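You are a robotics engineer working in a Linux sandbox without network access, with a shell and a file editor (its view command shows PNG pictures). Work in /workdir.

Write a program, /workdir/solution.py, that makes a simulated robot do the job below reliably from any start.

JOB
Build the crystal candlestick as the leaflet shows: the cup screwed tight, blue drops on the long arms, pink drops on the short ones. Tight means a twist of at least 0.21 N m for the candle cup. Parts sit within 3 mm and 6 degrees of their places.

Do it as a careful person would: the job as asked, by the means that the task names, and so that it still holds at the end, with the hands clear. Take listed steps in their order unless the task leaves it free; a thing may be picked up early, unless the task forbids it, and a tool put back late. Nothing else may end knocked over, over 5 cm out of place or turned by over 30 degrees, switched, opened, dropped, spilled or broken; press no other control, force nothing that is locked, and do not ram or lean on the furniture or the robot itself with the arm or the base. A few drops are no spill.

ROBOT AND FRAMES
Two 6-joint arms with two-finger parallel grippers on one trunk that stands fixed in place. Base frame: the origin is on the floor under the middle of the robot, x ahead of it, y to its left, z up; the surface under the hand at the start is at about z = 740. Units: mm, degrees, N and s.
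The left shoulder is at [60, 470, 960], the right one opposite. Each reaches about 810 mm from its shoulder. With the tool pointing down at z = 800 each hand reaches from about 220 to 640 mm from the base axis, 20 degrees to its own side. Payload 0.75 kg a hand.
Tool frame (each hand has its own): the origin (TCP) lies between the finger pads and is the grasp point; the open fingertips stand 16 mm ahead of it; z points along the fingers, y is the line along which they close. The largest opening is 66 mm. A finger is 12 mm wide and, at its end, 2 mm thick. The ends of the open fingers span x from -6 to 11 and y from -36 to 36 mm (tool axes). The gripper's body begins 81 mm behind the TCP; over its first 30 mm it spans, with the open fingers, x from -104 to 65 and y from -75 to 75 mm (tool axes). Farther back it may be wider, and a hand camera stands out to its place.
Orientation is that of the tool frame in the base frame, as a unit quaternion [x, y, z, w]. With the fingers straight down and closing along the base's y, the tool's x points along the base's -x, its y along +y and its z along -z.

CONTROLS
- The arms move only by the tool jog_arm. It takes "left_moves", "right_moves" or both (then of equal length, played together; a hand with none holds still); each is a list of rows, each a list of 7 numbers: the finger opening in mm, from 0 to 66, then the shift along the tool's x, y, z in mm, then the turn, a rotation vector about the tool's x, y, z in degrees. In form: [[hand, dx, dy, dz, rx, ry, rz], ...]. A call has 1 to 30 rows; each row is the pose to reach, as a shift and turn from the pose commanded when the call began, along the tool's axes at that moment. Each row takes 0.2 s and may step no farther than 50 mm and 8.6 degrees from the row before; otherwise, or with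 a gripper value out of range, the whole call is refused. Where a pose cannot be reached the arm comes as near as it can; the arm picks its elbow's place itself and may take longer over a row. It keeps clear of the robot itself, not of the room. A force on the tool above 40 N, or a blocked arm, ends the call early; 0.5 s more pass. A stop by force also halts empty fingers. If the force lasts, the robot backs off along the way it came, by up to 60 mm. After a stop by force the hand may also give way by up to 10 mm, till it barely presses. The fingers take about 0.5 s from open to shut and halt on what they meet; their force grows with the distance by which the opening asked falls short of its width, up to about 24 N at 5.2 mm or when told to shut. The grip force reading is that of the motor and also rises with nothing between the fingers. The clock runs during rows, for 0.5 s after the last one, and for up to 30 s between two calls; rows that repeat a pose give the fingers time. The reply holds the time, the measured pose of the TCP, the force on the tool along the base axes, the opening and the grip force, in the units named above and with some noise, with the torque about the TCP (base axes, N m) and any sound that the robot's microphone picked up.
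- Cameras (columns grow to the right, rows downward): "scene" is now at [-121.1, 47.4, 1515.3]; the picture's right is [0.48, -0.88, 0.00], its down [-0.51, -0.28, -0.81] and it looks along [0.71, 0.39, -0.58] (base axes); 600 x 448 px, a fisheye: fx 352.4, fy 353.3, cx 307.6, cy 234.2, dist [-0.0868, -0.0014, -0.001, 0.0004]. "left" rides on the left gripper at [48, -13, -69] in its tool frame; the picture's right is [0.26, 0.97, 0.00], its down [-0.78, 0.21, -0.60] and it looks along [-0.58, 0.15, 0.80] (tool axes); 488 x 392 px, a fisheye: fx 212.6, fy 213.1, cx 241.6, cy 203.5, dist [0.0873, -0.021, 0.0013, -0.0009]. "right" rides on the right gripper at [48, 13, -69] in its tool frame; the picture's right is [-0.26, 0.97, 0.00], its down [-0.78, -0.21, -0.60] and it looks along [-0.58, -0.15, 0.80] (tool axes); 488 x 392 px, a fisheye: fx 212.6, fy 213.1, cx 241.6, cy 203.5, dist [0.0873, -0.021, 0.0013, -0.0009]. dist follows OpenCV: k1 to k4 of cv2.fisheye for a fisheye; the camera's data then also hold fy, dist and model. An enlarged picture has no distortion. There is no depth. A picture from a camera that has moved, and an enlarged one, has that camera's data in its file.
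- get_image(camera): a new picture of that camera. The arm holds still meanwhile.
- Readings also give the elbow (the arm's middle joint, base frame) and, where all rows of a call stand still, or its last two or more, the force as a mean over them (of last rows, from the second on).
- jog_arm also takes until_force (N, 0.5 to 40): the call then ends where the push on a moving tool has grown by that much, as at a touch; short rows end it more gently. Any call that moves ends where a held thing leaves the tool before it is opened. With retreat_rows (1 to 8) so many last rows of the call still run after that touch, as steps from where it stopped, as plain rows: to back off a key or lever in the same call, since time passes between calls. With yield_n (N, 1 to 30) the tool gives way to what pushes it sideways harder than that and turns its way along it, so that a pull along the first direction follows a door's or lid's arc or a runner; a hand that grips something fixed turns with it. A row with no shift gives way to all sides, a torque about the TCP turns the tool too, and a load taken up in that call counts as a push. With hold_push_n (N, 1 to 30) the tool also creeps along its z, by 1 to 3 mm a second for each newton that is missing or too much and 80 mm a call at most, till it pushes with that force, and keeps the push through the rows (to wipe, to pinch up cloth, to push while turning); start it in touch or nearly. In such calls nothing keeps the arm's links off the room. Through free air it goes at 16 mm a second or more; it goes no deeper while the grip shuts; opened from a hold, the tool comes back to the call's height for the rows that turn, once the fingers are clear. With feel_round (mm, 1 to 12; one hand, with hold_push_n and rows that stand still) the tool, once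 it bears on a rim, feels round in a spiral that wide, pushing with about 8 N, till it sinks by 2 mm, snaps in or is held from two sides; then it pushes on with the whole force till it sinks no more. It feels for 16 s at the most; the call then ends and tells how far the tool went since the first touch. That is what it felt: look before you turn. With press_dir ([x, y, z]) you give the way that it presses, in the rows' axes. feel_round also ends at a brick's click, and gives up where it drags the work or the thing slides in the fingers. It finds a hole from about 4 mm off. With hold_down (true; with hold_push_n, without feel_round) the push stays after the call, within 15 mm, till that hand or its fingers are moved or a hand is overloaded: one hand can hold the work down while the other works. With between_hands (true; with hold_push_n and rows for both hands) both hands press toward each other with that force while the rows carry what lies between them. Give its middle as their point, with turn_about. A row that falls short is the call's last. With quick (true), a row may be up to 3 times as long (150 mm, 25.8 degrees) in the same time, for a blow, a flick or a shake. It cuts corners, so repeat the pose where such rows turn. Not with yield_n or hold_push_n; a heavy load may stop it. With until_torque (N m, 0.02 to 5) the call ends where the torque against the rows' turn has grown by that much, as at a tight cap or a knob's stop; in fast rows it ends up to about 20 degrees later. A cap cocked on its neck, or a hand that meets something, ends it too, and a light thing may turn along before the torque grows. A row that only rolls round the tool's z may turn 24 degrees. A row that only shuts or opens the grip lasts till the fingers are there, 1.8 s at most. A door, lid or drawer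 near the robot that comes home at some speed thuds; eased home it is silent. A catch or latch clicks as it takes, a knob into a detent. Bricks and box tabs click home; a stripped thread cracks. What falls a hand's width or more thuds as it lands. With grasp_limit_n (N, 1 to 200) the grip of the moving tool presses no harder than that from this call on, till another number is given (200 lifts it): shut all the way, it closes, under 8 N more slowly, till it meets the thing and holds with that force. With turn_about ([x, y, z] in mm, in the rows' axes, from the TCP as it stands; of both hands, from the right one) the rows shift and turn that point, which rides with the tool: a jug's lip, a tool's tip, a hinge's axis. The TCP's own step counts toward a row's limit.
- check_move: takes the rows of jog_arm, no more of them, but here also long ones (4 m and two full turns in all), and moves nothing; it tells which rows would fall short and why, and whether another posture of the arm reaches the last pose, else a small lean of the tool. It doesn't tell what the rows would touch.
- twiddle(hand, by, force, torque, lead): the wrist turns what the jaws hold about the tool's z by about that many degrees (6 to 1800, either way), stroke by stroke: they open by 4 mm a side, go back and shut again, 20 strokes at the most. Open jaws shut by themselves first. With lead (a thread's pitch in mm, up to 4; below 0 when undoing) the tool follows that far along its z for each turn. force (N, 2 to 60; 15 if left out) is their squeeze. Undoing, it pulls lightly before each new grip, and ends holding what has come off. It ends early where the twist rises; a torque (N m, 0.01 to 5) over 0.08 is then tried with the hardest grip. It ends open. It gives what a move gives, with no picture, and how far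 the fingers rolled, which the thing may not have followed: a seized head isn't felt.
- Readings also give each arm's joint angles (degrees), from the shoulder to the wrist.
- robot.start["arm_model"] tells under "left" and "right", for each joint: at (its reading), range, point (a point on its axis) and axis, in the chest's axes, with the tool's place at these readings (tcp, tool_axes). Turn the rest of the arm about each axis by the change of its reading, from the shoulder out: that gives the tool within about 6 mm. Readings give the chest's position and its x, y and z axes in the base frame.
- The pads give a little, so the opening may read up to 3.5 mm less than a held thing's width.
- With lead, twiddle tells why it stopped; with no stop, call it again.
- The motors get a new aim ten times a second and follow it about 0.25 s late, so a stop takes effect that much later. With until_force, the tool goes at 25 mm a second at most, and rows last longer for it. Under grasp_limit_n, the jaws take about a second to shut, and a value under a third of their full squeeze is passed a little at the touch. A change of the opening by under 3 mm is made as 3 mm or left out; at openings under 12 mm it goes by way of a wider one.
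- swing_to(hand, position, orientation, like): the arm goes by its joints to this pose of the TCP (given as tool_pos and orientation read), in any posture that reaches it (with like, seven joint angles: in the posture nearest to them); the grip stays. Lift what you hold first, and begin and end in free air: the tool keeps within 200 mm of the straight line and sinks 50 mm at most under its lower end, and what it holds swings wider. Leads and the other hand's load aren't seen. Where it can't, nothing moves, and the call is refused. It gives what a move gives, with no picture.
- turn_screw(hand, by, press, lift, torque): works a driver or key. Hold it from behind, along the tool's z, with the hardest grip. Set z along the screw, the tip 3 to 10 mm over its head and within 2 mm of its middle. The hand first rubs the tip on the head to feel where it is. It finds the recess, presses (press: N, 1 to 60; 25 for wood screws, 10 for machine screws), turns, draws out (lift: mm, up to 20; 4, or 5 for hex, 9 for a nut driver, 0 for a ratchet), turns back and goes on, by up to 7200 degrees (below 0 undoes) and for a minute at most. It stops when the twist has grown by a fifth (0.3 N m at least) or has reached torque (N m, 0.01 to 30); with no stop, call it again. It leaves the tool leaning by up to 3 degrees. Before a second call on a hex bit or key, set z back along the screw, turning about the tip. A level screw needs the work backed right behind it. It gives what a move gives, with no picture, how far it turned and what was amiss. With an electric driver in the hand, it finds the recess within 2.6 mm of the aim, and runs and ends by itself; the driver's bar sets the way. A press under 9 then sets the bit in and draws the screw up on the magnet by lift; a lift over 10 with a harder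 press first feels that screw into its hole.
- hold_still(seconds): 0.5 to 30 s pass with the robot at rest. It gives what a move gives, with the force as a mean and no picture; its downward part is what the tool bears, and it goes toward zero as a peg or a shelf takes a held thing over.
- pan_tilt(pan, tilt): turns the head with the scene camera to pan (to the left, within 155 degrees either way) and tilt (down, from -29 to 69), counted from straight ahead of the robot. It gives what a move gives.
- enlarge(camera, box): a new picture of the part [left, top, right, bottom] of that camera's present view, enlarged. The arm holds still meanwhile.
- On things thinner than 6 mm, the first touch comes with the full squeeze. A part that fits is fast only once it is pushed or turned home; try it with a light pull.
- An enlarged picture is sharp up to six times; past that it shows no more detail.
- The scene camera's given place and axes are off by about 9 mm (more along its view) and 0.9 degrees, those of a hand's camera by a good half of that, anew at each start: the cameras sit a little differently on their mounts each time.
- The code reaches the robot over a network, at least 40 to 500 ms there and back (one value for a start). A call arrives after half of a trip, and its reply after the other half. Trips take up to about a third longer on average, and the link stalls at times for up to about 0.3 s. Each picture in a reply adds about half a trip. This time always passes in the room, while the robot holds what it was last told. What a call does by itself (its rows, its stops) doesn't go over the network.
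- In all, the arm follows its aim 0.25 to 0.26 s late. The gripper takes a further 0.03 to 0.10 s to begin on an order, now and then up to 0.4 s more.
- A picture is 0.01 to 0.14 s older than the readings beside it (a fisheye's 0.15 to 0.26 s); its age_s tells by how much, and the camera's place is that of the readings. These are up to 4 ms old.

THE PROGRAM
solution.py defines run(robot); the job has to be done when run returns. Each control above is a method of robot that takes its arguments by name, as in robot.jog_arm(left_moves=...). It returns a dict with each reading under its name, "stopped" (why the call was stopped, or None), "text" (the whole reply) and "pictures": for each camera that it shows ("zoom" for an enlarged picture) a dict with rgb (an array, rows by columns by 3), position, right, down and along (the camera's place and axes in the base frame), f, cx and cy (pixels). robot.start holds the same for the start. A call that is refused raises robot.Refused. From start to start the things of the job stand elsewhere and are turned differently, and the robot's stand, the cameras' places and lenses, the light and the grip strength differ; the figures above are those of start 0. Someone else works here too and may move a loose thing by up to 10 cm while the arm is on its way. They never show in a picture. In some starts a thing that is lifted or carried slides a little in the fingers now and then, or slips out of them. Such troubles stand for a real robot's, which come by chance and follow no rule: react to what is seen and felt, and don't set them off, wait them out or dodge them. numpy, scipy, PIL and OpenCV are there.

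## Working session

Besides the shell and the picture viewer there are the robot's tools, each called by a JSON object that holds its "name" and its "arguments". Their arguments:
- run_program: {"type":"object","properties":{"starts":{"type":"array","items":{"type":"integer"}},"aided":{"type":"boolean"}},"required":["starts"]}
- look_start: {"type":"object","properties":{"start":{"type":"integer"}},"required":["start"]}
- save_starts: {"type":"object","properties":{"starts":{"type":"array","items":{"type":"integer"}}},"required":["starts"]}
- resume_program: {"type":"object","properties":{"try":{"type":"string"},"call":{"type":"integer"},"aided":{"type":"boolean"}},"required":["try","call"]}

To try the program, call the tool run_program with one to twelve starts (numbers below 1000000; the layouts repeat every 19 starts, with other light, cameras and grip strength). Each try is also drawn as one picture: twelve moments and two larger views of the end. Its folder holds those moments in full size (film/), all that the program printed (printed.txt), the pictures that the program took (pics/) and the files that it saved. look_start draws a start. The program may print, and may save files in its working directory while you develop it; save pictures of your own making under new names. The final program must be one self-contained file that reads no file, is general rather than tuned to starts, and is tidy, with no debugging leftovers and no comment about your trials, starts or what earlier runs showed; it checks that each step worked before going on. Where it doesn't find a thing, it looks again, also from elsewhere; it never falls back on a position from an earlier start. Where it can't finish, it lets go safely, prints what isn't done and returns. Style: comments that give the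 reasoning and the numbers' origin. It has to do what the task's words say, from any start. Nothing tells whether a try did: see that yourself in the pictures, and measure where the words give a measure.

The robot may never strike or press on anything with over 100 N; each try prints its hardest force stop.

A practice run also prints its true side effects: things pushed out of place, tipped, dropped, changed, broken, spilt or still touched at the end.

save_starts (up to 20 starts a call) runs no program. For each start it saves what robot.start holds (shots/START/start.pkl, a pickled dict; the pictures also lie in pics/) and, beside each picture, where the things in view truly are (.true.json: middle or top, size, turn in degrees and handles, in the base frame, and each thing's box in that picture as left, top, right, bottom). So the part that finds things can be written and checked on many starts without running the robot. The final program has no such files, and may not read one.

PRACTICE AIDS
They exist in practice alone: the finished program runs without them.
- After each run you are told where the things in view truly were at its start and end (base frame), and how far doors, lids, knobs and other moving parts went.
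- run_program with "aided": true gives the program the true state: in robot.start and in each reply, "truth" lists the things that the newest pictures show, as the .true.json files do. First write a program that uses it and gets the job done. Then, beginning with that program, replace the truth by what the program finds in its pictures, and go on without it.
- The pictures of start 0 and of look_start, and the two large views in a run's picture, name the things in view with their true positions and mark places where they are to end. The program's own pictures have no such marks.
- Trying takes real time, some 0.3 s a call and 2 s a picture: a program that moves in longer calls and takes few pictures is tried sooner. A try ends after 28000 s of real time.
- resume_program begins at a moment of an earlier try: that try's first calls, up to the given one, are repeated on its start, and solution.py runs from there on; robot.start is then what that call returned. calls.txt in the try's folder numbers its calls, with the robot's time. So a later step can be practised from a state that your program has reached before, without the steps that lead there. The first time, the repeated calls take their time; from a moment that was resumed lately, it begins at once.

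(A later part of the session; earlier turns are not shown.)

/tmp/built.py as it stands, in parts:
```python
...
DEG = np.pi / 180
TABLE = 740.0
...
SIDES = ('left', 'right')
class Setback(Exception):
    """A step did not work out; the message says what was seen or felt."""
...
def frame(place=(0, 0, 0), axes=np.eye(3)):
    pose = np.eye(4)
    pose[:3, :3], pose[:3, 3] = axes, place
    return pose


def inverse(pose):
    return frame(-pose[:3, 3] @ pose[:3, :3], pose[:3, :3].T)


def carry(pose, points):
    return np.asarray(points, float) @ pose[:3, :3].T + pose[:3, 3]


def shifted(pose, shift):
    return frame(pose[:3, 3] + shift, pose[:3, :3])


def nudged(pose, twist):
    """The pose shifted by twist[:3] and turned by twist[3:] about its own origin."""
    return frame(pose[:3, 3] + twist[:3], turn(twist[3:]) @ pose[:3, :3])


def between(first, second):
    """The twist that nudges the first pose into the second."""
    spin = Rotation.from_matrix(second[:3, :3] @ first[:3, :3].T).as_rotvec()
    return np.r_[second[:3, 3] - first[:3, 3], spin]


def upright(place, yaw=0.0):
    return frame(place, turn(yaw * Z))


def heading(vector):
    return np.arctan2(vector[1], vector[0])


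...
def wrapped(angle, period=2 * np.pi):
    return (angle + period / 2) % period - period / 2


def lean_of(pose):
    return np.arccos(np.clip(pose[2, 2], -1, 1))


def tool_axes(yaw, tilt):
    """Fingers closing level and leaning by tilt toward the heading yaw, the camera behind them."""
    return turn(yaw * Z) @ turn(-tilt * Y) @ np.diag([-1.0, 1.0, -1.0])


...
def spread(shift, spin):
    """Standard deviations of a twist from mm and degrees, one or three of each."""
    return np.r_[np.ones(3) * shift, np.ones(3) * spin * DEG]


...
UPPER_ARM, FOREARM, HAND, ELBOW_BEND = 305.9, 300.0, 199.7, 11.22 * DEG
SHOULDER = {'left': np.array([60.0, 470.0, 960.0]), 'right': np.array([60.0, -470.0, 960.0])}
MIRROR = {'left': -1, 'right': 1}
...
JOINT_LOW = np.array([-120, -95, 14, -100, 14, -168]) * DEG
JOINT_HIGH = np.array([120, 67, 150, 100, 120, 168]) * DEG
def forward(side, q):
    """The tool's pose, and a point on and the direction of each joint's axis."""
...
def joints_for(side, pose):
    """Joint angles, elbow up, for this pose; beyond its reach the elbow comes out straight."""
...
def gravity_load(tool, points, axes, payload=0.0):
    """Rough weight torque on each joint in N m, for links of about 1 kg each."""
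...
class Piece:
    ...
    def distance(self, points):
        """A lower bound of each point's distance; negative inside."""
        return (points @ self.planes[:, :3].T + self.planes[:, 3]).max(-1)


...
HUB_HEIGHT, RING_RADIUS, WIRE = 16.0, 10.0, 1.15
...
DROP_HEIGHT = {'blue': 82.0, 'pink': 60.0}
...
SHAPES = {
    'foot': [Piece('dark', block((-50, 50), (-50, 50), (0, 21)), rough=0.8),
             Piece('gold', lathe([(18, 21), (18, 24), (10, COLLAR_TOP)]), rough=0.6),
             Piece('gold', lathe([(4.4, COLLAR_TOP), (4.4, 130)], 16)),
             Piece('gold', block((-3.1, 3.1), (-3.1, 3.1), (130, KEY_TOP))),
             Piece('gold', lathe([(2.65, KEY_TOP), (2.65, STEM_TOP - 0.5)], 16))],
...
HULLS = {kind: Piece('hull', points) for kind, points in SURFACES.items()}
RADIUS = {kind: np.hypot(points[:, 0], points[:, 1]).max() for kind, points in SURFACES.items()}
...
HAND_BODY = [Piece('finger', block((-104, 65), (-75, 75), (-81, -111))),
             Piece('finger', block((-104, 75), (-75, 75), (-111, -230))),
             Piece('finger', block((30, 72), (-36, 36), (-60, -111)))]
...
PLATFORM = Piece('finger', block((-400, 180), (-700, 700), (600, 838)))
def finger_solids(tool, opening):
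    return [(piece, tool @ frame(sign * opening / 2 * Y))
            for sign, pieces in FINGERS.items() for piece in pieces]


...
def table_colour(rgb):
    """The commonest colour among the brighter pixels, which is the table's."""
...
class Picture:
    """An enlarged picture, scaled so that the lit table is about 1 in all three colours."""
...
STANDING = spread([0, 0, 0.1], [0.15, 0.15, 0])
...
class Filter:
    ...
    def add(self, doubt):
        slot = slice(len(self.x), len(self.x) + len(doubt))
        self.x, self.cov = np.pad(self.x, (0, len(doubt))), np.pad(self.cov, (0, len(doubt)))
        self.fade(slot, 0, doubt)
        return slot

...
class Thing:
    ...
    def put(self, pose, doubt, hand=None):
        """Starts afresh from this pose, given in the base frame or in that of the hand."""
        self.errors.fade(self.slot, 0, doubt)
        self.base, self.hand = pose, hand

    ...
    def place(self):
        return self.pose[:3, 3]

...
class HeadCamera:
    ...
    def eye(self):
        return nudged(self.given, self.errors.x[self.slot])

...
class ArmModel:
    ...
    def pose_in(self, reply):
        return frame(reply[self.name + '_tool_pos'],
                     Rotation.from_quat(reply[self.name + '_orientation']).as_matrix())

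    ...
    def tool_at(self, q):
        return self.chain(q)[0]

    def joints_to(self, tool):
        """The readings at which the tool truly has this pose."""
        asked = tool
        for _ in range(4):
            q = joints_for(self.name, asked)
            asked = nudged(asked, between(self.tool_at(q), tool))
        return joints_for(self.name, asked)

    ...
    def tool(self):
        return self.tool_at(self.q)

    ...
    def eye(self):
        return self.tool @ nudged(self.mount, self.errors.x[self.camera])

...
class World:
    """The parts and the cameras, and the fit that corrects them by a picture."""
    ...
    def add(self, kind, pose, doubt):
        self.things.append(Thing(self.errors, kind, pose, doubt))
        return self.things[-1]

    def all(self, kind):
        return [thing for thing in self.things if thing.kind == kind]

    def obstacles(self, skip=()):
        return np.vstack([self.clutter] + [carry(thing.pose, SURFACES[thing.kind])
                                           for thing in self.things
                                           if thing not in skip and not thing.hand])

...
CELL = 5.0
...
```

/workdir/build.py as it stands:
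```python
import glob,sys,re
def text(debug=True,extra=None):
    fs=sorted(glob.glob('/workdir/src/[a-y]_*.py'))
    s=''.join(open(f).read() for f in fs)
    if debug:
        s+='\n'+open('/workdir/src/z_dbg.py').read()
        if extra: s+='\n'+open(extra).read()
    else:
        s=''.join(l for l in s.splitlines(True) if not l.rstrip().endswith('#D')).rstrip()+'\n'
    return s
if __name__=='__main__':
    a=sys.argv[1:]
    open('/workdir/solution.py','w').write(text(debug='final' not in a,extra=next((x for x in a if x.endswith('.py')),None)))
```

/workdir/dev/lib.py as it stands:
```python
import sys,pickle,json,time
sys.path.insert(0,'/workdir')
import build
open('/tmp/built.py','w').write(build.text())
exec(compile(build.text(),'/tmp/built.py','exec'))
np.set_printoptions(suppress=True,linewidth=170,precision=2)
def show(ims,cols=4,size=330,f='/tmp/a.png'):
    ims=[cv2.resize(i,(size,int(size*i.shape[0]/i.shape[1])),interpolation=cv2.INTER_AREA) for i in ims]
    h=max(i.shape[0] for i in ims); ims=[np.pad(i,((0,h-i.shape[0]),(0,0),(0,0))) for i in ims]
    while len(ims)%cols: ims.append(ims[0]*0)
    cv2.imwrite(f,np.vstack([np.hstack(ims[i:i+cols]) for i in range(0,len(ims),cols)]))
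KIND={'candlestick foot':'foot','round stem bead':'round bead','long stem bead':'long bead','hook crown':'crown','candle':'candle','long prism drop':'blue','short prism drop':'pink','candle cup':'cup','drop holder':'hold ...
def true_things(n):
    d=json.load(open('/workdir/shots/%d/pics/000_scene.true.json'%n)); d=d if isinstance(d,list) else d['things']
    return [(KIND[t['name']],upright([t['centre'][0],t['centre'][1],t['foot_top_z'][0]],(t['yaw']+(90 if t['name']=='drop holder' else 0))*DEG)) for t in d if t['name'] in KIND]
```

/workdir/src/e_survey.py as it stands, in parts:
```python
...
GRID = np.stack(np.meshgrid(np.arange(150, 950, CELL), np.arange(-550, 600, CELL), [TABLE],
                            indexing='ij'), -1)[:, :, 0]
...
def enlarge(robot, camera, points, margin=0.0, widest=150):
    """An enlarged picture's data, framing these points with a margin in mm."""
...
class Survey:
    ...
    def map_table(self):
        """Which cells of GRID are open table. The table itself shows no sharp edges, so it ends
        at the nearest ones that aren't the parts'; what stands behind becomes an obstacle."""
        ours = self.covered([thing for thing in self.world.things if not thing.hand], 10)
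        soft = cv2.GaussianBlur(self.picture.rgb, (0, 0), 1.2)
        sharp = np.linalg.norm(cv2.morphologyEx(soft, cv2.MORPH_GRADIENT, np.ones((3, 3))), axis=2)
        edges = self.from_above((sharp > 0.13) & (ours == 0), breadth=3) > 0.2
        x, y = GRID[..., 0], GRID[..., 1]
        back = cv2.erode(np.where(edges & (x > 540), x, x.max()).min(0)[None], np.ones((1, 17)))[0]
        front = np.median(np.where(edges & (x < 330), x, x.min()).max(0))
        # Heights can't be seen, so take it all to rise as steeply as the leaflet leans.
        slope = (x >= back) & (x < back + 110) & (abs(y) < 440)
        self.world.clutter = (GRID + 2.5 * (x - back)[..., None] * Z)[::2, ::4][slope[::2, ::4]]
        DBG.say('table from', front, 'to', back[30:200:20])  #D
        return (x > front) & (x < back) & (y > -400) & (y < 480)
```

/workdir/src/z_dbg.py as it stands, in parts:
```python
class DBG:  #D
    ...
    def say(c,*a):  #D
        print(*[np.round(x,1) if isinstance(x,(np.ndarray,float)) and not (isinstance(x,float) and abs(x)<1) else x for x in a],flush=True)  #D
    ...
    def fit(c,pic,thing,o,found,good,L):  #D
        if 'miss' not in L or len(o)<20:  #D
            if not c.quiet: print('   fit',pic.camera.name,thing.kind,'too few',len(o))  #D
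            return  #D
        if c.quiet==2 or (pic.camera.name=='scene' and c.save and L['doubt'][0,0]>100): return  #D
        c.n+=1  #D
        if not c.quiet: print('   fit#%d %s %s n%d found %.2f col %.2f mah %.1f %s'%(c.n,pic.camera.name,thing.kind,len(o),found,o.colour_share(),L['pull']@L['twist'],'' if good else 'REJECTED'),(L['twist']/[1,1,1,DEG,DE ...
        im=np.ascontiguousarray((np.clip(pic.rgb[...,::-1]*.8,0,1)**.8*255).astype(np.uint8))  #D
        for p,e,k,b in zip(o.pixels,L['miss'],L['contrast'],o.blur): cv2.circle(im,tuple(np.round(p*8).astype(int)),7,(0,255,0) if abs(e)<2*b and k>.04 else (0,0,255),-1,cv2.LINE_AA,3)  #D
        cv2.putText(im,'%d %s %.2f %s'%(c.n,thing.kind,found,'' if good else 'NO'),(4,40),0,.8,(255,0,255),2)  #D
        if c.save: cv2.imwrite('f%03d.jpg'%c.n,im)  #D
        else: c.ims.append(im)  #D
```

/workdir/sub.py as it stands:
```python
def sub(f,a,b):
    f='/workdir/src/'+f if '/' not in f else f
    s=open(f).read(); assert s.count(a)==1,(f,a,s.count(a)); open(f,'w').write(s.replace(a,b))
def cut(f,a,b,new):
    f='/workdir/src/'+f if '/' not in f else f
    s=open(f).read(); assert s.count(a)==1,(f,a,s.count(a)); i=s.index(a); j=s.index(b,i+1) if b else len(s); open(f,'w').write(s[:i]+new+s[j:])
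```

```bash
cd /workdir && python3 - <<'E'
from sub import *
cut('e_survey.py',"        # Heights can't be seen","        DBG.say('table from'","""        # Heights can't be seen, so take it all to rise a little more steeply than the leaflet.
        slope = (x >= back) & (x < back + 170) & (abs(y) < 440)
        self.world.clutter = (GRID + (10 + 1.6 * (x - back))[..., None] * Z)[::3, ::4][slope[::3, ::4]]
""")
E
cat > src/f_hand.py <<'E'
# ---------------------------------------------------------------- moving an arm

# A joint stays behind its aim by a part that grows with its load (degrees per N m), and by a band
# of friction (degrees) against its last direction of travel.
DROOP = np.array([0, 0.09, 0.2, 0.2, 0.2, 0]) * DEG
FRICTION = np.array([0.15, 0.7, 0.45, 0.15, 0.2, 0.15]) * DEG
ROW_SHIFT, ROW_TURN = 28.0, 5.5 * DEG     # a row's limits, less room for the friction bands
OPEN = 66.0


def within_range(q):
    return bool(((q >= JOINT_LOW) & (q <= JOINT_HIGH)).all())


class Hand(ArmModel):
    """An arm that is steered by its joints' readings and keeps clear of what the world holds."""

    def __init__(self, robot, world, side):
        super().__init__(world.errors, side, robot.start)
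        self.robot, self.world, self.held, self.grip = robot, world, None, OPEN
        self.reply, self.parked = robot.start, False
        self.aim = self.wanted = self.q               # joint angles: as commanded, as meant
        self.way, self.trim = np.zeros(6), np.zeros((2, 6))

    def take(self, reply):
        self.reply, self.opening = reply, reply[self.name + '_grip_width']
        self.q = joints_for(self.name, self.pose_in(reply))
        return reply

    def lag(self, q):
        """How far the aim has to lead for the joints to get to q on their present way."""
        load = gravity_load(*forward(self.name, q), self.payload)
        learnt = (self.trim[0] * (1 - self.way) + self.trim[1] * (1 + self.way)) / 2
        return FRICTION * self.way - DROOP * load + learnt

    def send(self, aims, **options):
        """One call of jog_arm through these commanded joint angles."""
        origin = inverse(forward(self.name, self.aim)[0])
        rows = [[float(self.grip), *(between(np.eye(4), origin @ forward(self.name, aim)[0])
                                     / spread(1, 1)).round(3).tolist()] for aim in aims]
        before = self.q  #D
        self.take(self.robot.jog_arm(**{self.name + '_moves': rows}, **options))
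        self.aim = aims[-1]
        DBG.move(self, before, len(rows), options)  #D
        if self.reply['stopped']:
            self.lost_aim()
        return self.reply

    def lost_aim(self):
        """After a call that chose its own end, the aim is only known to lie near the readings."""
        self.way[:], self.wanted = 0, self.q
        self.aim = self.q + self.lag(self.q)

    def swing(self, q):
        """In free air: to these readings by the robot's own path, which leaves the aim known."""
        self.trim[:], self.way[:] = 0, 0
        aim = q + self.lag(q)
        pose = forward(self.name, aim)[0]
        self.take(self.robot.swing_to(
            hand=self.name, position=pose[:3, 3].tolist(), like=np.insert(aim / DEG, 2, 0).tolist(),
            orientation=Rotation.from_matrix(pose[:3, :3]).as_quat().tolist()))
        self.aim, self.wanted = aim, self.q

    def follow(self, corners, pace=1.0, learn=True):
        """Along straight lines in joint space through these readings, easing in and out."""
        corners = np.vstack([self.wanted, corners])
        rows = [0.0]
        for first, second in zip(corners, corners[1:]):
            poses = [forward(self.name, first + share * (second - first))[0] for share in (0, 0.5, 1)]
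            steps = np.array([between(*poses[:2]), between(*poses[1:])])
            rows.append(rows[-1] + 1e-6 + 2 / pace * max(
                np.linalg.norm(steps[:, :3], axis=1).max() / ROW_SHIFT,
                np.linalg.norm(steps[:, 3:], axis=1).max() / ROW_TURN))
        count = int(np.ceil(rows[-1] + 1.2))
        speeds = np.minimum(np.minimum(np.arange(count) + 1.5, np.arange(count, 0, -1) - 0.2), 2)
        aims = []
        for stop in np.cumsum(speeds) / speeds.sum() * rows[-1]:
            q = np.array([np.interp(stop, rows, column) for column in corners.T])
            self.trim *= np.exp(-np.linalg.norm(q - self.wanted) / (90 * DEG))
            self.way = np.clip(self.way + (q - self.wanted) / (0.1 * DEG), -1, 1)
            self.wanted = q
            aims.append(q + self.lag(q))
        self.parked = False
        for part in np.array_split(aims, int(np.ceil(len(aims) / 28))):
            if self.send(part)['stopped']:
                raise Setback(f"the {self.name} arm was stopped: {self.reply['stopped']}")
        if learn:
            self.learn(abs(self.way) == 1)

    def learn(self, moved):
        """What the moved joints still lack goes into their lead, mostly for this direction."""
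        miss = np.clip(self.wanted - self.q, -0.6 * DEG, 0.6 * DEG) * moved
        self.trim += miss * np.where([self.way < 0, self.way > 0], 1.0, 0.4)

    def line_to(self, tool):
        """Joint readings along a straight line to this true pose; None if any is out of range."""
        start = self.tool_at(self.wanted)
        twist = between(start, tool)
        count = 1 + int(max(np.linalg.norm(twist[:3]) / 12, np.linalg.norm(twist[3:]) / (8 * DEG)))
        line = [self.joints_to(nudged(start, twist * (k + 1) / count)) for k in range(count)]
        return line if all(within_range(q) or k == 0 for k, q in enumerate(line)) else None

    def move(self, tool, pace=0.5, learn=True):
        self.follow(self.line_to(tool) or [self.joints_to(tool)], pace, learn)

    def settle(self, tool, within=1.0, tries=4):
        """Works the tool to this true pose against friction; returns how far off it stays."""
        goal = self.joints_to(tool)
        for attempt in range(tries + 1):
            miss = between(self.tool, tool)
            off = np.linalg.norm(miss * [1, 1, 0.5, 40, 40, 25])
            if off <= within or attempt == tries:
                DBG.say('      settled', attempt, miss / spread(1, 1))  #D
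                return off
            # Joints that are near enough keep their aim, so that they stay put.
            _, points, axes = forward(self.name, self.q)
            reach = np.linalg.norm(np.cross(axes, tool[:3, 3] - points), axis=1) + 25
            wrong = abs(goal - self.q) * reach > within / 3
            self.way[wrong], self.wanted = np.sign(goal - self.q)[wrong], goal
            self.send([np.where(wrong, goal + self.lag(goal), self.aim)] * 2)
            self.learn(wrong)

    def fingers(self, opening, rows=3):
        """Opens or shuts the fingers in place."""
        self.grip = opening
        self.send([self.aim] * rows)

    def room(self, tool, points, opening=None, cargo=None):
        """The clearance of fingers, and of body, forearm and cargo, from points, table, platform."""
        opening = self.opening if opening is None else opening
        _, joints, _ = forward(self.name, joints_for(self.name, tool))
        along = np.clip((points - joints[2]) @ (joints[3] - joints[2]) / FOREARM ** 2, 0, 1)
        forearm = np.linalg.norm(points - joints[2] - np.outer(along, joints[3] - joints[2]), axis=1)
        near = carry(inverse(tool), points[np.linalg.norm(points - carry(tool, -60 * Z), axis=1) < 240])
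        bulk = [(piece, np.eye(4)) for piece in HAND_BODY]
        if cargo:
            bulk.append((HULLS[cargo[0]], cargo[1]))
        gaps = []
        for solids in (finger_solids(np.eye(4), opening), bulk):
            corners = np.vstack([carry(tool @ pose, piece.corners) for piece, pose in solids])
            gaps.append(min([corners[:, 2].min() - TABLE, PLATFORM.distance(corners).min()]
                            + [piece.distance(carry(inverse(pose), near)).min(initial=60)
                               for piece, pose in solids]))
        return gaps[0], min(gaps[1], forearm.min() - 45)

    def route(self, goal):
        """Corners in joint space of a free path to these readings: direct, else over the top."""
        points = self.world.obstacles()
        cargo = (self.held.kind, self.held.own) if self.held else None
        error = self.tool @ inverse(forward(self.name, self.q)[0])

        def gap(q):
            return min(self.room(error @ forward(self.name, q)[0], points, self.grip or None, cargo))

        def free(first, second):
            count = 2 + int(np.abs((second - first) * [600, 600, 500, 200, 200, 120]).sum() / 25)
            return all(gap(first + share * (second - first)) >= least
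                       for share in self.world.random.permutation(np.arange(1, count) / count))

        def raised(q, shift):
            pose = shifted(forward(self.name, q)[0], shift)
            return np.clip(joints_for(self.name, pose), JOINT_LOW, JOINT_HIGH)

        start = self.wanted
        least = min(25, 0.8 * gap(start) - 1, 0.8 * gap(goal) - 1)
        if free(start, goal):
            return [goal]
        for attempt in range(60):
            shifts = (attempt % 5 + 1) * 35 * Z + (attempt > 4) * self.world.random.normal(0, 35, (2, 3))
            up, over = raised(start, shifts[0]), raised(goal, shifts[1])
            for path in ([over, goal], [up, goal], [up, over, goal]):
                if all(free(*leg) for leg in zip([start] + path, path)):
                    return path
        raise Setback(f'no free way for the {self.name} arm')

    def travel(self, tool):
        self.follow(self.route(self.joints_to(tool)))

    def park(self):
        """Out to its own side, where it neither hides the table nor hinders the other arm."""
        if not self.parked:
            self.travel(self.parking())
            self.parked = True

    def parking(self):
        return frame([330, -500 * MIRROR[self.name], 1050], tool_axes(0, 0))

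    def picture(self, points, margin=0.0, widest=150):
        if self.white is None:
            self.white = table_colour(self.robot.get_image(camera=self.name)['pictures'][self.name]['rgb'])
        return Picture(self, enlarge(self.robot, self, points, margin, widest), self.white)

    def look(self, thing, margin=10.0, part=None, least=0.5):
        """Takes a picture of the thing, or of some points of it, and fits it."""
        points = carry(thing.pose, HULLS[thing.kind].corners if part is None else part)
        return self.world.fit(self.picture(points, margin), thing, least)


E
cat >> src/z_dbg.py <<'E'
    moves=[]  #D
    @classmethod  #D
    def move(c,h,before,n,o):  #D
        import pickle  #D
        c.moves.append(dict(side=h.name,before=before,q=h.q,aim=h.aim,wanted=h.wanted,way=h.way.copy(),trim=h.trim.copy(),n=n,o=o,payload=h.payload,F=h.reply[h.name+'_contact_force'],clock=h.reply['clock'],w=h.opening))  #D
        if h.reply['stopped'] or o: print('      call',o,h.reply['stopped'],h.reply['text'][:400].replace(chr(10),' | '))  #D
        if c.save and len(c.moves)%10==0: pickle.dump(c.moves,open('moves.pkl','wb'))  #D
E
cat > dev/x_servo.py <<'E'
import pickle,time
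def run(robot):
    DBG.save=True; np.set_printoptions(suppress=True,linewidth=170,precision=2)
    W=World(); r=robot.pan_tilt(pan=0,tilt=45)
    for s in SIDES:
        W.arms[s]=h=Hand(robot,W,s); h.swing(h.joints_to(h.parking()))
    rng=np.random.default_rng(1)
    for h in W.arms.values():
        for k in range(9):
            while 1:
                P=np.array([rng.uniform(300,560),rng.uniform(-50,300)*-MIRROR[h.name],rng.uniform(930,960)]); az=heading(P-SHOULDER[h.name])
                T=frame(P,tool_axes(az+rng.uniform(-50,50)*DEG,rng.choice([0,0,20,30])*DEG))
                if within_range(h.joints_to(shifted(T,40*Z))): break
            h.travel(shifted(T,40*Z)); print(h.name,'travel',between(h.tool,shifted(T,40*Z))/spread(1,1))
            h.move(shifted(T,15*Z)); print('   move',between(h.tool,shifted(T,15*Z))/spread(1,1))
            h.settle(shifted(T,15*Z),.5,5)
            h.move(T,.15); print('   down',between(h.tool,T)/spread(1,1))
        h.park()
    pickle.dump(DBG.moves,open('moves.pkl','wb'))
E
python3 - <<'E'
from sub import *
sub('f_hand.py',"min(gaps[1], forearm.min() - 45)","min(gaps[1], forearm.min(initial=500) - 45)")
E
python3 build.py dev/x_servo.py
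```

```text
(no output)
```

{"name": "run_program", "arguments": {"starts": [3], "aided": true}}

```text
start 3: the program ran to its end; ended at 224 s after 128 calls; force stops 0; side effects: none; picture: runs/011_start3/film.png
truly, at the start (base frame, mm): candlestick foot middle [469.0, 10.0, 817.0], turned -93.0 degrees; round stem bead middle [582.0, -11.0, 761.0], turned -121.0 degrees; long stem bead middle [499.0, -339.0, 768.0], turned 83.0 degrees; hook crown middle [463.0, 250.0, 748.0], turned 167.0 degrees; candle middle [346.0, -32.0, 775.0], turned 165.0 degrees; long prism drop middle [314.0, -106.0, 789.0], turned -10.0 degrees; long prism drop middle [359.0, -114.0, 789.0], turned -10.0 degrees; long prism drop middle [405.0, -122.0, 789.0], turned -10.0 degrees; long prism drop middle [450.0, -130.0, 789.0], turned -10.0 degrees; short prism drop middle [427.0, -209.0, 778.0], turned -8.0 degrees; short prism drop middle [473.0, -216.0, 778.0], turned -8.0 degrees; short prism drop middle [519.0, -222.0, 778.0], turned -8.0 degrees; short prism drop middle [564.0, -229.0, 778.0], turned -8.0 degrees; candle cup middle [599.0, -98.0, 755.0], turned -108.0 degrees; drop holder middle [382.0, -118.0, 753.0], turned -100.0 degrees; drop holder middle [496.0, -219.0, 753.0], turned -98.0 degrees
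truly, at the end (base frame, mm): candlestick foot middle [469.0, 10.0, 817.0], turned -93.0 degrees; round stem bead middle [582.0, -11.0, 761.0], turned -121.0 degrees; long stem bead middle [499.0, -339.0, 768.0], turned 83.0 degrees; hook crown middle [463.0, 250.0, 748.0], turned 167.0 degrees; candle middle [346.0, -32.0, 775.0], turned 165.0 degrees; long prism drop middle [314.0, -106.0, 789.0], turned -10.0 degrees; long prism drop middle [359.0, -114.0, 789.0], turned -10.0 degrees; long prism drop middle [405.0, -122.0, 789.0], turned -10.0 degrees; long prism drop middle [450.0, -130.0, 789.0], turned -10.0 degrees; short prism drop middle [427.0, -209.0, 778.0], turned -8.0 degrees; short prism drop middle [473.0, -216.0, 778.0], turned -8.0 degrees; candle cup middle [599.0, -98.0, 755.0], turned -108.0 degrees; drop holder middle [496.0, -219.0, 753.0], turned -98.0 degrees
9 -0.02  0.16  0.07]
left travel [-0.91 -0.42  1.74  0.02  0.11  0.  ]
   move [-0.11 -0.22  2.94 -0.05 -0.34 -0.34]
      settled 5 [-1.   0.7 -0.6  0.  -0.  -0.5]
   down [-1.51  0.38 -0.36  0.31  0.54 -0.34]
left travel [-0.59  1.64 -2.11  0.11  0.01  0.29]
   move [ 0.11  1.64  0.29  0.23  0.02 -0.05]
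      settled 5 [ 0.1  0.5 -1.7  0.1  0.2 -0.3]
   down [-0.29 -0.06 -0.51  0.2   0.36 -0.16]
left travel [-1.11  1.81 -0.92  0.16 -0.01 -0.03]
   move [ 0.69 -0.59  2.58 -0.34 -0.3  -0.1 ]
      settled 5 [-0.1  0.3 -0.2  0.2 -0.   0.2]
   down [-0.01 -0.09  0.18 -0.26 -0.23  0.22]
left travel [-1.62  1.33 -0.9   0.17  0.28  0.28]
   move [ 0.38 -0.47  1.2   0.02 -0.08 -0.22]
      settled 4 [ 0.1  0.1 -0.8 -0.2  0.   0.1]
   down [ 0.88  0.53 -1.3   0.21  0.15  0.05]
right travel [ 0.07 -2.11  0.19 -0.1  -0.04 -0.07]
   move [-0.63 -2.01 -2.21 -0.1   0.32 -0.19]
      settled 3 [ 0.3  0.2 -0.1  0.1 -0.   0.1]
   down [ 0.57 -0.31  0.19 -0.1  -0.04 -0.07]
right travel [-1.05  0.02  0.15  0.18  0.01  0.11]
   move [-0.35 -0.28  0.45  0.04  0.09 -0.06]
      settled 5 [ 0.6 -1.2  0.6  0.   0.1 -0.1]
   down [-0.85  1.22 -0.25 -0.09  0.21 -0.37]
right travel [ 1.04 -1.44  0.06 -0.2   0.05 -0.25]
   move [ 0.74 -0.74 -1.14  0.04  0.36 -0.42]
      settled 5 [-0.2  1.   0.8  0.2  0.1  0. ]
   down [-0.76 -0.34 -3.14 -0.1  -0.06  0.48]
right travel [-0.1  -0.22  2.71  0.31 -0.13 -0.19]
   move [-0.3   0.08 -0.99 -0.2   0.04  0.26]
      settled 4 [-0.4 -0.  -0.1 -0.1 -0.1 -0.4]
   down [-1.7   0.38 -1.09 -0.06  0.29  0.17]
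right travel [ 0.08 -1.35 -0.14 -0.15  0.04 -0.23]
   move [-0.62 -0.35 -0.44  0.03  0.04  0.04]
      settled 1 [-0.4 -0.1 -0.  -0.  -0.1  0.4]
   down [ 0.28  1.05  1.16  0.11 -0.08  0.28]
right travel [-0.59 -0.88 -0.98  0.31  0.07 -0.07]
   move [-0.99  1.62  0.52 -0.32 -0.06  0.3 ]
      settled 1 [-0.2 -0.3  0.   0.1  0.1 -0.2]
   down [ 0.81 -0.68  0.52 -0.02  0.13 -0.23]
right travel [-0.54 -0.29  0.77 -0.29 -0.02  0.16]
   move [-0.64 -1.19 -1.83  0.15 -0.19 -0.5 ]
      settled 5 [-0.3 -0.1 -0.9  0.1  0.3  0.1]
   down [ 0.96 -2.29 -1.03 -0.39 -0.16 -0.35]
right travel [-1.16 -0.98 -0.95 -0.14  0.18  0.35]
   move [-0.06  0.02  1.45  0.2  -0.28 -0.48]
      settled 5 [-0.5 -0.1 -0.7  0.2 -0.  -0.1]
   down [-0.26 -0.48 -1.05 -0.07  0.09 -0.06]
right travel [-0.72  0.25 -0.56 -0.   -0.    0.14]
   move [-0.52  0.45  0.14  0.07 -0.09  0.05]
      settled 5 [-0.  -0.7 -0.5 -0.   0.3 -0.1]
   down [ 0.68 -1.25  1.94 -0.09 -0.07 -0.11]
```

```bash
cd /workdir && cat > dev/t5.py <<'E'
exec(open('/workdir/dev/lib.py').read())
M=pickle.load(open(sys.argv[1]+'/moves.pkl','rb'))
for j in range(6):
    A=[];B=[];C=[]
    for a,b in zip(M,M[1:]):
        if a['side']!=b['side']: continue
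        da=(b['aim']-a['aim'])[j]/DEG; dq=(b['q']-a['q'])[j]/DEG; load=gravity_load(*forward(b['side'],b['q']))[j]; lag=(b['aim']-b['q'])[j]/DEG
        if da==0: A.append((dq*b['way'][j],dq))
        elif abs(dq)>.5: B.append((np.sign(dq),load,lag,b['side']=='left'))
        elif b['n']==2: C.append(((b['wanted']-a['q'])[j]/DEG*b['way'][j],dq*b['way'][j],b['way'][j]!=a['way'][j]))
    A,B,C=map(np.array,(A,B,C)); print('joint',j,'held: n',len(A),'mean along way %.3f sd %.3f'%(A[:,0].mean(),A[:,1].std()))
    for s in (0,1):
        b=B[B[:,3]==s]; Xm=np.c_[b[:,0],b[:,1],b[:,0]*0+1]; c=np.linalg.lstsq(Xm,b[:,2],rcond=None)[0]; print('   big: n',len(b),'band,load,const',c.round(3),'res %.3f'%(b[:,2]-Xm@c).std(),'load range',b[:,1].min().round(2),b[:,1].max().round(2))
    for r in (0,1):
        c=C[C[:,2]==r]; print('   small rev',r,'n',len(c),'asked %.3f got %.3f sd %.3f'%(c[:,0].mean(),c[:,1].mean(),(c[:,1]-c[:,0]).std()))
E
python3 dev/t5.py runs/011_start3
```

```text
joint 0 held: n 20 mean along way 0.055 sd 0.094
   big: n 10 band,load,const [ 0.12  0.   -0.02] res 0.088 load range 0.0 0.0
   big: n 8 band,load,const [ 0.11  0.   -0.04] res 0.066 load range 0.0 0.0
   small rev 0 n 19 asked 0.048 got 0.076 sd 0.072
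   small rev 1 n 30 asked 0.099 got 0.078 sd 0.064
joint 1 held: n 5 mean along way 0.080 sd 0.115
   big: n 25 band,load,const [ 0.72 -0.13  0.08] res 0.114 load range 3.6 9.7
   big: n 22 band,load,const [ 0.76 -0.1  -0.29] res 0.159 load range 3.63 9.93
   small rev 0 n 28 asked 0.118 got 0.154 sd 0.114
   small rev 1 n 33 asked 0.143 got 0.084 sd 0.140
joint 2 held: n 3 mean along way 0.161 sd 0.238
   big: n 34 band,load,const [ 0.4  -0.12  0.1 ] res 0.200 load range 4.04 4.66
   big: n 34 band,load,const [ 0.26 -0.81  3.08] res 0.263 load range 4.03 4.57
   small rev 0 n 20 asked 0.112 got 0.175 sd 0.149
   small rev 1 n 32 asked 0.190 got 0.194 sd 0.195
joint 3 held: n 20 mean along way 0.105 sd 0.160
   big: n 21 band,load,const [ 0.09 -0.65  0.03] res 0.231 load range -0.24 0.13
   big: n 7 band,load,const [ 0.12 -0.77 -0.04] res 0.111 load range -0.07 0.13
   small rev 0 n 16 asked 0.114 got 0.144 sd 0.115
   small rev 1 n 27 asked 0.151 got 0.119 sd 0.153
joint 4 held: n 13 mean along way 0.160 sd 0.204
   big: n 29 band,load,const [ 0.21 -0.06 -0.12] res 0.212 load range -0.09 0.33
   big: n 36 band,load,const [ 0.1  -0.49 -0.06] res 0.220 load range -0.11 0.34
   small rev 0 n 16 asked 0.114 got 0.148 sd 0.181
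   small rev 1 n 29 asked 0.198 got 0.181 sd 0.131
joint 5 held: n 59 mean along way 0.046 sd 0.162
   big: n 26 band,load,const [   0.1  -253.33    0.01] res 0.265 load range -0.0 0.0
   big: n 16 band,load,const [   0.16 -387.79   -0.02] res 0.126 load range -0.0 0.0
   small rev 0 n 0 asked nan got nan sd nan
   small rev 1 n 3 asked 0.432 got 0.236 sd 0.137/workdir/dev/t5.py:15: RuntimeWarning: Mean of empty slice.
  c=C[C[:,2]==r]; print('   small rev',r,'n',len(c),'asked %.3f got %.3f sd %.3f'%(c[:,0].mean(),c[:,1].mean(),(c[:,1]-c[:,0]).std()))
numpy/_core/_methods.py:144: RuntimeWarning: invalid value encountered in scalar divide
  ret = ret.dtype.type(ret / rcount)
numpy/_core/_methods.py:222: RuntimeWarning: Degrees of freedom <= 0 for slice
  ret = _var(a, axis=axis, dtype=dtype, out=out, ddof=ddof,
numpy/_core/_methods.py:180: RuntimeWarning: invalid value encountered in divide
  arrmean = um.true_divide(arrmean, div, out=arrmean,
numpy/_core/_methods.py:214: RuntimeWarning: invalid value encountered in scalar divide
  ret = ret.dtype.type(ret / rcount)
```

```bash
cd /workdir
python3 - <<'E'
from sub import *
cut('f_hand.py',"# A joint stays behind","ROW_SHIFT","""# A joint stays behind its aim by a band of friction against its last direction of travel, by a
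# share of its load (per N m) and by a rest. These are first guesses; each move refines them.
LAG = np.array([[0.12, 0.74, 0.38, 0.12, 0.16, 0.13], [0, -0.115, -0.1, -0.5, -0.4, 0], [0] * 6]).T * DEG
LAG_DOUBT = np.array([[0.03, 0.12, 0.08, 0.04, 0.05, 0.04], [0, 0.02, 0.03, 0.2, 0.2, 0], [0.1] * 6]).T * DEG
LAG_SCATTER = np.array([0.08, 0.12, 0.18, 0.17, 0.2, 0.18]) * DEG
""")
sub('f_hand.py',"        self.way, self.trim = np.zeros(6), np.zeros((2, 6))\n","""        self.way = np.zeros(6)                        # -1 to 1: where in its friction band
        self.lags, self.lags_cov = LAG.copy(), LAG_DOUBT[..., None] ** 2 * np.eye(3)
""")
cut('f_hand.py',"    def lag(self","    def send",'''    def causes(self, q):
        return np.c_[self.way, gravity_load(*forward(self.name, q), self.payload), np.ones(6)]

    def lag(self, q):
        """How far the aim has to lead for the joints to get to q on their present way."""
        return (self.lags * self.causes(q)).sum(1)

    def learn(self):
        """A Kalman step for the lag of each joint that has just been driven in free air."""
        causes = self.causes(self.q)
        self.lags_cov[:, 2, 2] += (0.3 * LAG_SCATTER) ** 2
        for k in np.flatnonzero(abs(self.way) == 1):
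            push = self.lags_cov[k] @ causes[k]
            gain = push / (causes[k] @ push + LAG_SCATTER[k] ** 2)
            miss = self.aim[k] - self.q[k] - self.lags[k] @ causes[k]
            self.lags[k] += gain * np.clip(miss, -DEG, DEG)
            self.lags_cov[k] -= np.outer(gain, push)

''')
sub('f_hand.py',"        self.trim[:], self.way[:] = 0, 0\n","        self.way[:] = 0\n")
sub('f_hand.py',"            self.trim *= np.exp(-np.linalg.norm(q - self.wanted) / (90 * DEG))\n","")
sub('f_hand.py',"""            self.way = np.clip(self.way + (q - self.wanted) / (0.1 * DEG), -1, 1)
""","""            self.way = np.clip(self.way + (q - self.wanted) / (0.08 * DEG), -1, 1)
""")
sub('f_hand.py',"        corners = np.vstack([self.wanted, corners])\n","""        corners = np.vstack([self.wanted, corners])
        # Each call's aim scatters by a millimetre or so; a joint that has nowhere to go is left
        # in the middle of its friction band, where that doesn't stir it.
        self.way[np.ptp(corners, axis=0) < 0.1 * DEG] = 0
""")
cut('f_hand.py',"            self.learn(abs(self.way) == 1)","    def line_to","            self.learn()\n\n")
cut('f_hand.py',"            # Joints that are near enough","    def room",'''            _, points, axes = forward(self.name, self.q)
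            reach = np.linalg.norm(np.cross(axes, tool[:3, 3] - points), axis=1) + 25
            wrong = abs(goal - self.q) * reach > within / 2
            self.way, self.wanted = np.sign(goal - self.q) * wrong, np.where(wrong, goal, self.q)
            self.send([self.wanted + self.lag(goal)])
            self.learn()

    def fingers(self, opening, rows=3):
        """Opens or shuts the fingers while the arm rests where it is."""
        self.grip, self.way[:], self.wanted = opening, 0, self.q
        self.send([self.q + self.lag(self.q)] * rows)

''')
s=open('src/z_dbg.py').read().replace('trim=h.trim.copy(),','').replace('print(','c.out(')
s=s.replace("    @classmethod  #D\n    def say","""    log=None  #D
    @classmethod  #D
    def out(c,*a,**k):  #D
        if c.save and not c.log: c.log=open('log.txt','w')  #D
        print(*a,file=c.log,flush=True)  #D
    @classmethod  #D
    def say""")
s+='''    truth=None  #D
    KIND={'candlestick foot':'foot','round stem bead':'round bead','long stem bead':'long bead','hook crown':'crown','candle':'candle','long prism drop':'blue','short prism drop':'pink','candle cup':'cup','drop holder':'holder'}  #D
    @classmethod  #D
    def start(c,robot):  #D
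        import time  #D
        c.save=True; np.set_printoptions(suppress=True,linewidth=200,precision=2); c.calls=0  #D
        class R:  #D
            def __getattr__(s,n):  #D
                f=getattr(robot,n)  #D
                if n in('start','Refused'): return f  #D
                def g(**k):  #D
                    r=f(**k); c.calls+=1; c.truth=r.get('truth') or c.truth; c.clock=r.get('clock',getattr(c,'clock',0)); return r  #D
                return g  #D
        return R()  #D
    @classmethod  #D
    def step(c,*a):  #D
        c.say('== call %d t %.0f'%(c.calls,c.clock),*a)  #D
    @classmethod  #D
    def true(c,t):  #D
        m=[u for u in c.truth or [] if c.KIND.get(u['name'])==t.kind]  #D
        if not m: return ''  #D
        p=carry(t.pose,[0,0,m[0]['size'][2]/2]); u=min(m,key=lambda u:np.linalg.norm(u['centre']-p))  #D
        return ' err %s yaw %.0f tilt %.0f/%s'%((p-u['centre']).round(1),wrapped(t.yaw/DEG-u['yaw'],90),lean_of(t.pose)/DEG,u['tilt'])  #D
'''
s=s.replace("(L['twist']/[1,1,1,DEG,DEG,DEG]).round(1))","(L['twist']/[1,1,1,DEG,DEG,DEG]).round(1),c.true(thing) if good and thing.kind!='fingers' else '')")
open('src/z_dbg.py','w').write(s)
E
cat > src/g_plan.py <<'E'
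# ---------------------------------------------------------------- choosing grips and places

# For each kind: the height at which the pads take it, how far ahead of the TCP that is on the
# pads, and its width there. The crown is taken by its hub, above the arms; a drop by its ring.
GRIPS = {'foot': (100, 4, 8.8), 'round bead': (21, 8, 47), 'long bead': (28, 8, 33),
         'crown': (11, 10, 23), 'cup': (23, 6, 30), 'candle': (48, 5, 21),
         'blue': (DROP_HEIGHT['blue'] - RING_RADIUS, 10, 20),
         'pink': (DROP_HEIGHT['pink'] - RING_RADIUS, 10, 20)}
SPARE = 20.0        # how much wider than a part the fingers open
TILTS = np.array([0, 10, 20, 30, 40, 50, -12, -25]) * DEG


def opening_for(kind):
    return min(OPEN, GRIPS[kind][2] + (14 if kind in DROP_HEIGHT else SPARE))


def grip_pose(kind, yaw, tilt):
    """The tool's pose in the part's frame."""
    height, ahead, _ = GRIPS[kind]
    axes = tool_axes(yaw, tilt)
    return frame(height * Z - ahead * axes[:, 2], axes)


def strain(hand, tool):
    """A cost of this pose for the arm: nearly stretched, wrist near its limits; else infinite."""
    q = joints_for(hand.name, tool)
    room = np.minimum(q - JOINT_LOW, JOINT_HIGH - q) / DEG
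    if room.min() < 0 or room[2] < 10:
        return np.inf
    return (np.maximum(0, 1 - room / [10, 10, 35, 40, 20, 40]) ** 2).sum() * 3 + abs(q[5]) / 3


def pose_cost(hand, tools, points, opening, least=(3, 8)):
    """The worst strain and crowding over these tool poses; infinite if one is barred."""
    cost = max(strain(hand, tool) for tool in tools)
    if np.isinf(cost):
        return cost
    gaps = np.min([hand.room(tool, points, opening) for tool in tools], axis=0)
    if (gaps < least).any():
        return np.inf
    return cost + 3 * (np.maximum(0, 1 - gaps / [12, 25]) ** 2).sum()


def backed(tool, distance):
    """The tool drawn back along its fingers."""
    return shifted(tool, -distance * tool[:3, 2])


def ways_to_take(hands, thing, lift):
    """(cost, hand, yaw, tilt) of each grip with which the thing can be taken and lifted."""
    world = hands[0].world
    points, ways = world.obstacles([thing]), []
    yaws = (0, np.pi) if thing.kind in DROP_HEIGHT else np.arange(24) * 15 * DEG
    for hand, yaw, tilt in itertools.product(hands, yaws, TILTS):
        tool = thing.pose @ grip_pose(thing.kind, yaw, tilt)
        cost = pose_cost(hand, [tool, backed(tool, 50), shifted(tool, lift * Z)], points,
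                         opening_for(thing.kind))
        if np.isfinite(cost):
            ways.append((cost + abs(tilt) + (tilt < 0) / 2, hand, yaw, tilt))
    return sorted(ways, key=lambda way: way[0])


def best_setting(hand, kind, grip, poses, rise, skip=()):
    """Of these poses for a part held by this grip, the easiest to come down on: (cost, pose)."""
    points = hand.world.obstacles(skip)
    costs = [pose_cost(hand, [pose @ grip, shifted(pose @ grip, rise * Z)], points, opening_for(kind))
             for pose in poses]
    return (min(costs), poses[int(np.argmin(costs))]) if poses else (np.inf, None)


def turned(place, step=15, first=0.0):
    return [upright(place, first + angle * DEG) for angle in range(0, 360, step)]


def distance_to_stretch(points, first, second):
    """Level distances between points and the stretches from first to second; these broadcast."""
    run, off = (second - first)[..., :2], (points - first)[..., :2]
    share = np.clip((off * run).sum(-1) / ((run * run).sum(-1) + 1e-9), 0, 1)
    return np.linalg.norm(off - share[..., None] * run, axis=-1)


def level_distance(points, place):
    return np.linalg.norm((points - place)[..., :2], axis=-1)


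# How far from the stem a loose part has to stand, so that the hand's body (75 to 104 mm round the
# TCP) can fetch it past what is built by then: the bare stem, or the crown with its 84 mm arms.
ELBOW_ROOM = {'round bead': 115, 'long bead': 115, 'crown': 170, 'cup': 170, 'candle': 160}


def building_site(world, table):
    """Where to build, and the loose parts that have to be set aside first.

    The left hand has to get over the stem with its fingers straight down, to screw the cup on,
    and the right hand has to bring the drops to it.
    """
    foot = world.all('foot')[0]
    inland = cv2.distanceTransform(np.pad(table, 1).astype(np.uint8), cv2.DIST_L2, 3)[1:-1, 1:-1] * CELL
    places = np.vstack([foot.place, GRID[(inland > 80) & (GRID[..., 0] > 300)]])
    left, right = (level_distance(places, SHOULDER[side]) for side in SIDES)
    cost = (np.maximum(0, left - 500) / 35) ** 2 + (np.maximum(0, right - 590) / 45) ** 2
    cost += 100 * ((left > 555) | (right > 700) | (left < 330)) + level_distance(places, foot.place) / 200
    cost[1:] += 1.5
    in_way = {}
    for thing in world.things:
        away = level_distance(places, thing.place)
        if thing.kind == 'holder':
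            ends = carry(thing.pose, [[-73, 0, 0], [73, 0, 0]])
            passing = np.min([distance_to_stretch(ends[0] + share * (ends[1] - ends[0]), foot.place, places)
                              for share in np.linspace(0, 1, 6)], axis=0)
            now = distance_to_stretch(foot.place, *ends)
            cost += 100 * (passing < min(105, now - 2))
            cost += (np.maximum(0, 195 - distance_to_stretch(places, *ends)) / 15) ** 2
        elif thing.kind in ELBOW_ROOM:
            passing = distance_to_stretch(thing.place, foot.place, places)
            now = level_distance(thing.place, foot.place)
            in_way[thing] = ((away < ELBOW_ROOM[thing.kind])
                             | (passing < min(RADIUS['foot'] + RADIUS[thing.kind] + 10, now - 1)))
            cost += 4 * in_way[thing]
    best = cost.argmin()
    DBG.say('site', places[best], 'cost', cost[best], 'left', left[best], 'right', right[best], [t.kind for t in in_way if in_way[t][best]])  #D
    return places[best], [thing for thing in in_way if in_way[thing][best]]


def spare_places(world, table, thing, site, straight_for=None):
    """Places to set the thing aside, roomiest and nearest first: clear of the building site, of
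    the foot's way there and of all else; if asked, where that side's hand gets straight down."""
    inland = cv2.distanceTransform(np.pad(table, 1).astype(np.uint8), cv2.DIST_L2, 3)[1:-1, 1:-1] * CELL
    radius = RADIUS[thing.kind]
    places = GRID[::3, ::3][inland[::3, ::3] > radius + 25]
    foot = world.all('foot')[0]
    places = places[(level_distance(places, site) > ELBOW_ROOM[thing.kind] + 12)
                    & (distance_to_stretch(places, foot.place, site) > RADIUS['foot'] + radius + 20)]
    if straight_for:
        places = places[level_distance(places, SHOULDER[straight_for]) < 565]
    others = world.obstacles([thing])[::3]
    room = np.array([level_distance(others, place).min() for place in places]) - radius
    cost = (np.maximum(0, 60 - room) / 12) ** 2 + level_distance(places, thing.place) / 150
    return places[room > 20][np.argsort(cost[room > 20])]


E
cat > dev/t6.py <<'E'
exec(open('/workdir/dev/lib.py').read())
S=pickle.load(open('/workdir/shots/0/start.pkl','rb'))
class R: start=S
for n in range(19):
    W=World(); H=[Hand(R,W,s) for s in SIDES]; t0=time.time()
    TT=true_things(n)
    for k,T in TT: W.add(k,T,STANDING)
    if len(TT)<16: print(n,'only',len(TT),[k for k in SHAPES if not W.all(k) and ' row' not in k])
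    if not W.all('foot'): continue
    back=max(T[0,3] for k,T in TT)+45; x,y=GRID[...,0],GRID[...,1]; table=(x>back-440)&(x>220)&(x<back)&(y>-400)&(y<480)
    slope=(x>=back)&(x<back+170)&(abs(y)<440); W.clutter=(GRID+(10+1.6*(x-back))[...,None]*Z)[::3,::4][slope[::3,::4]]
    print(n,end=' foot %s '%W.all('foot')[0].place[:2]); building_site(W,table); o='     '
    for t in W.things:
        if t.kind in GRIPS and t.kind not in DROP_HEIGHT:
            w=ways_to_take(H,t,30); o+=' %s:'%t.kind[:5]+('%s%.0f/%.1f'%(w[0][1].name[0],w[0][3]/DEG,w[0][0]) if w else 'NONE')
    print(o,'%.1fs'%(time.time()-t0))
E
python3 dev/t6.py
```

```text
0 foot [538. -27.] site [340.  50. 740.] cost 10.6 left 504.8 right 590.6 ['candle', 'cup']
      foot:r30/0.6 round:l40/1.6 long :r0/0.0 crown:l0/1.0 candl:l0/0.0 cup:l0/0.5 4.3s
1 foot [500. -65.] site [320.  35. 740.] cost 10.6 left 506.8 right 568.0 ['candle', 'cup']
      foot:r10/0.2 round:l0/0.1 long :r20/2.0 crown:l0/1.0 candl:l0/0.0 cup:r0/0.0 3.9s
2 foot [331.  77.] site [305. 140. 740.] cost 8.4 left 411.0 right 657.4 ['cup']
      foot:l0/0.0 round:l-25/1.9 long :l0/0.1 crown:l0/1.1 candl:l30/0.7 cup:l0/0.0 3.2s
3 foot [469.  10.] site [305. 125. 740.] cost 3.9 left 423.1 right 643.5 []
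      foot:l20/0.4 round:r40/3.6 long :r0/0.0 crown:l0/1.0 candl:l0/0.1 cup:r30/1.0 3.5s
4 only 15 []
4 foot [350.   0.] site [310.  35. 740.] cost 1.8 left 501.7 right 563.5 []
      foot:l0/0.0 round:l0/0.1 long :l0/0.0 crown:l10/1.6 candl:l40/1.4 cup:l30/0.8 4.4s
5 foot [550.  22.] site [310. 115. 740.] cost 11.8 left 434.2 right 636.2 ['round bead', 'cup']
      foot:l30/0.6 round:l0/0.0 long :r30/0.9 crown:l0/1.0 candl:r0/0.0 cup:l0/0.3 4.5s
6 foot [444.  65.] site [305.  45. 740.] cost 7.9 left 490.6 right 570.3 ['cup']
      foot:l0/0.0 round:l0/0.0 long :r-12/0.9 crown:l0/2.2 candl:r10/0.5 cup:l0/0.2 5.6s
7 foot [554.  59.] site [450. 110. 740.] cost 23.3 left 530.8 right 698.9 ['candle', 'cup']
      foot:l20/0.5 round:l0/0.4 long :r0/0.0 crown:l0/1.0 candl:l0/0.0 cup:l0/0.1 3.9s
8 foot [399.  54.] site [345.  55. 740.] cost 1.8 left 503.4 right 597.4 []
      foot:l0/0.0 round:l0/0.0 long :l30/0.8 crown:l0/1.0 candl:l30/0.6 cup:r0/0.1 3.0s
9 foot [525.  -2.] site [320. 125. 740.] cost 8.4 left 432.0 right 649.3 ['round bead']
      foot:r30/0.6 round:l0/0.0 long :NONE crown:l0/1.0 candl:r0/0.0 cup:l10/0.2 3.0s
10 foot [544.  20.] site [440.  80. 740.] cost 7.9 left 544.5 right 668.5 []
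      foot:l30/0.5 round:l0/0.0 long :r0/0.0 crown:l0/1.0 candl:r10/0.2 cup:r0/0.1 3.1s
11 foot [403.  22.] site [340.  55. 740.] cost 5.9 left 500.6 right 595.0 ['candle']
      foot:l0/0.1 round:l0/0.0 long :r0/0.4 crown:l0/1.3 candl:l0/0.7 cup:l20/0.5 2.6s
12 foot [568. 108.] site [305. 105. 740.] cost 11.5 left 439.6 right 625.0 ['round bead', 'cup']
      foot:l20/0.4 round:l0/0.0 long :r20/1.0 crown:l0/1.0 candl:l20/0.4 cup:l0/0.1 2.7s
13 foot [581. 199.] site [315. 115. 740.] cost 17.3 left 437.1 right 638.2 ['long bead', 'cup']
      foot:l10/0.2 round:l0/0.0 long :l0/0.0 crown:l0/1.7 candl:l0/0.0 cup:r0/0.2 3.5s
14 foot [521.  27.] site [345.  55. 740.] cost 6.4 left 503.4 right 597.4 ['round bead']
      foot:l20/0.4 round:l0/0.1 long :r0/0.0 crown:l0/1.0 candl:r0/0.0 cup:r20/1.8 2.9s
15 foot [531.  -1.] site [360.  60. 740.] cost 10.7 left 508.0 right 609.0 ['candle', 'cup']
      foot:l30/0.5 round:l0/0.0 long :l0/0.1 crown:l0/1.1 candl:r0/0.0 cup:l0/0.0 3.9s
16 only 15 []
16 foot [389.  34.] site [389.  34. 740.] cost 1.8 left 546.2 right 601.9 []
      foot:l0/0.0 round:l30/0.9 long :r10/0.2 crown:l0/1.4 candl:r10/0.2 cup:l0/0.0 3.8s
17 foot [456.  48.] site [345.  55. 740.] cost 2.1 left 503.4 right 597.4 []
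      foot:l10/0.2 round:r0/0.1 long :r0/0.0 crown:l0/1.0 candl:r0/0.7 cup:r40/2.7 4.7s
18 foot [493.   2.] site [305.  20. 740.] cost 2.6 left 512.4 right 547.8 []
      foot:r20/0.4 round:NONE long :r10/0.3 crown:l0/1.0 candl:l0/0.0 cup:l30/1.0 3.9s
```

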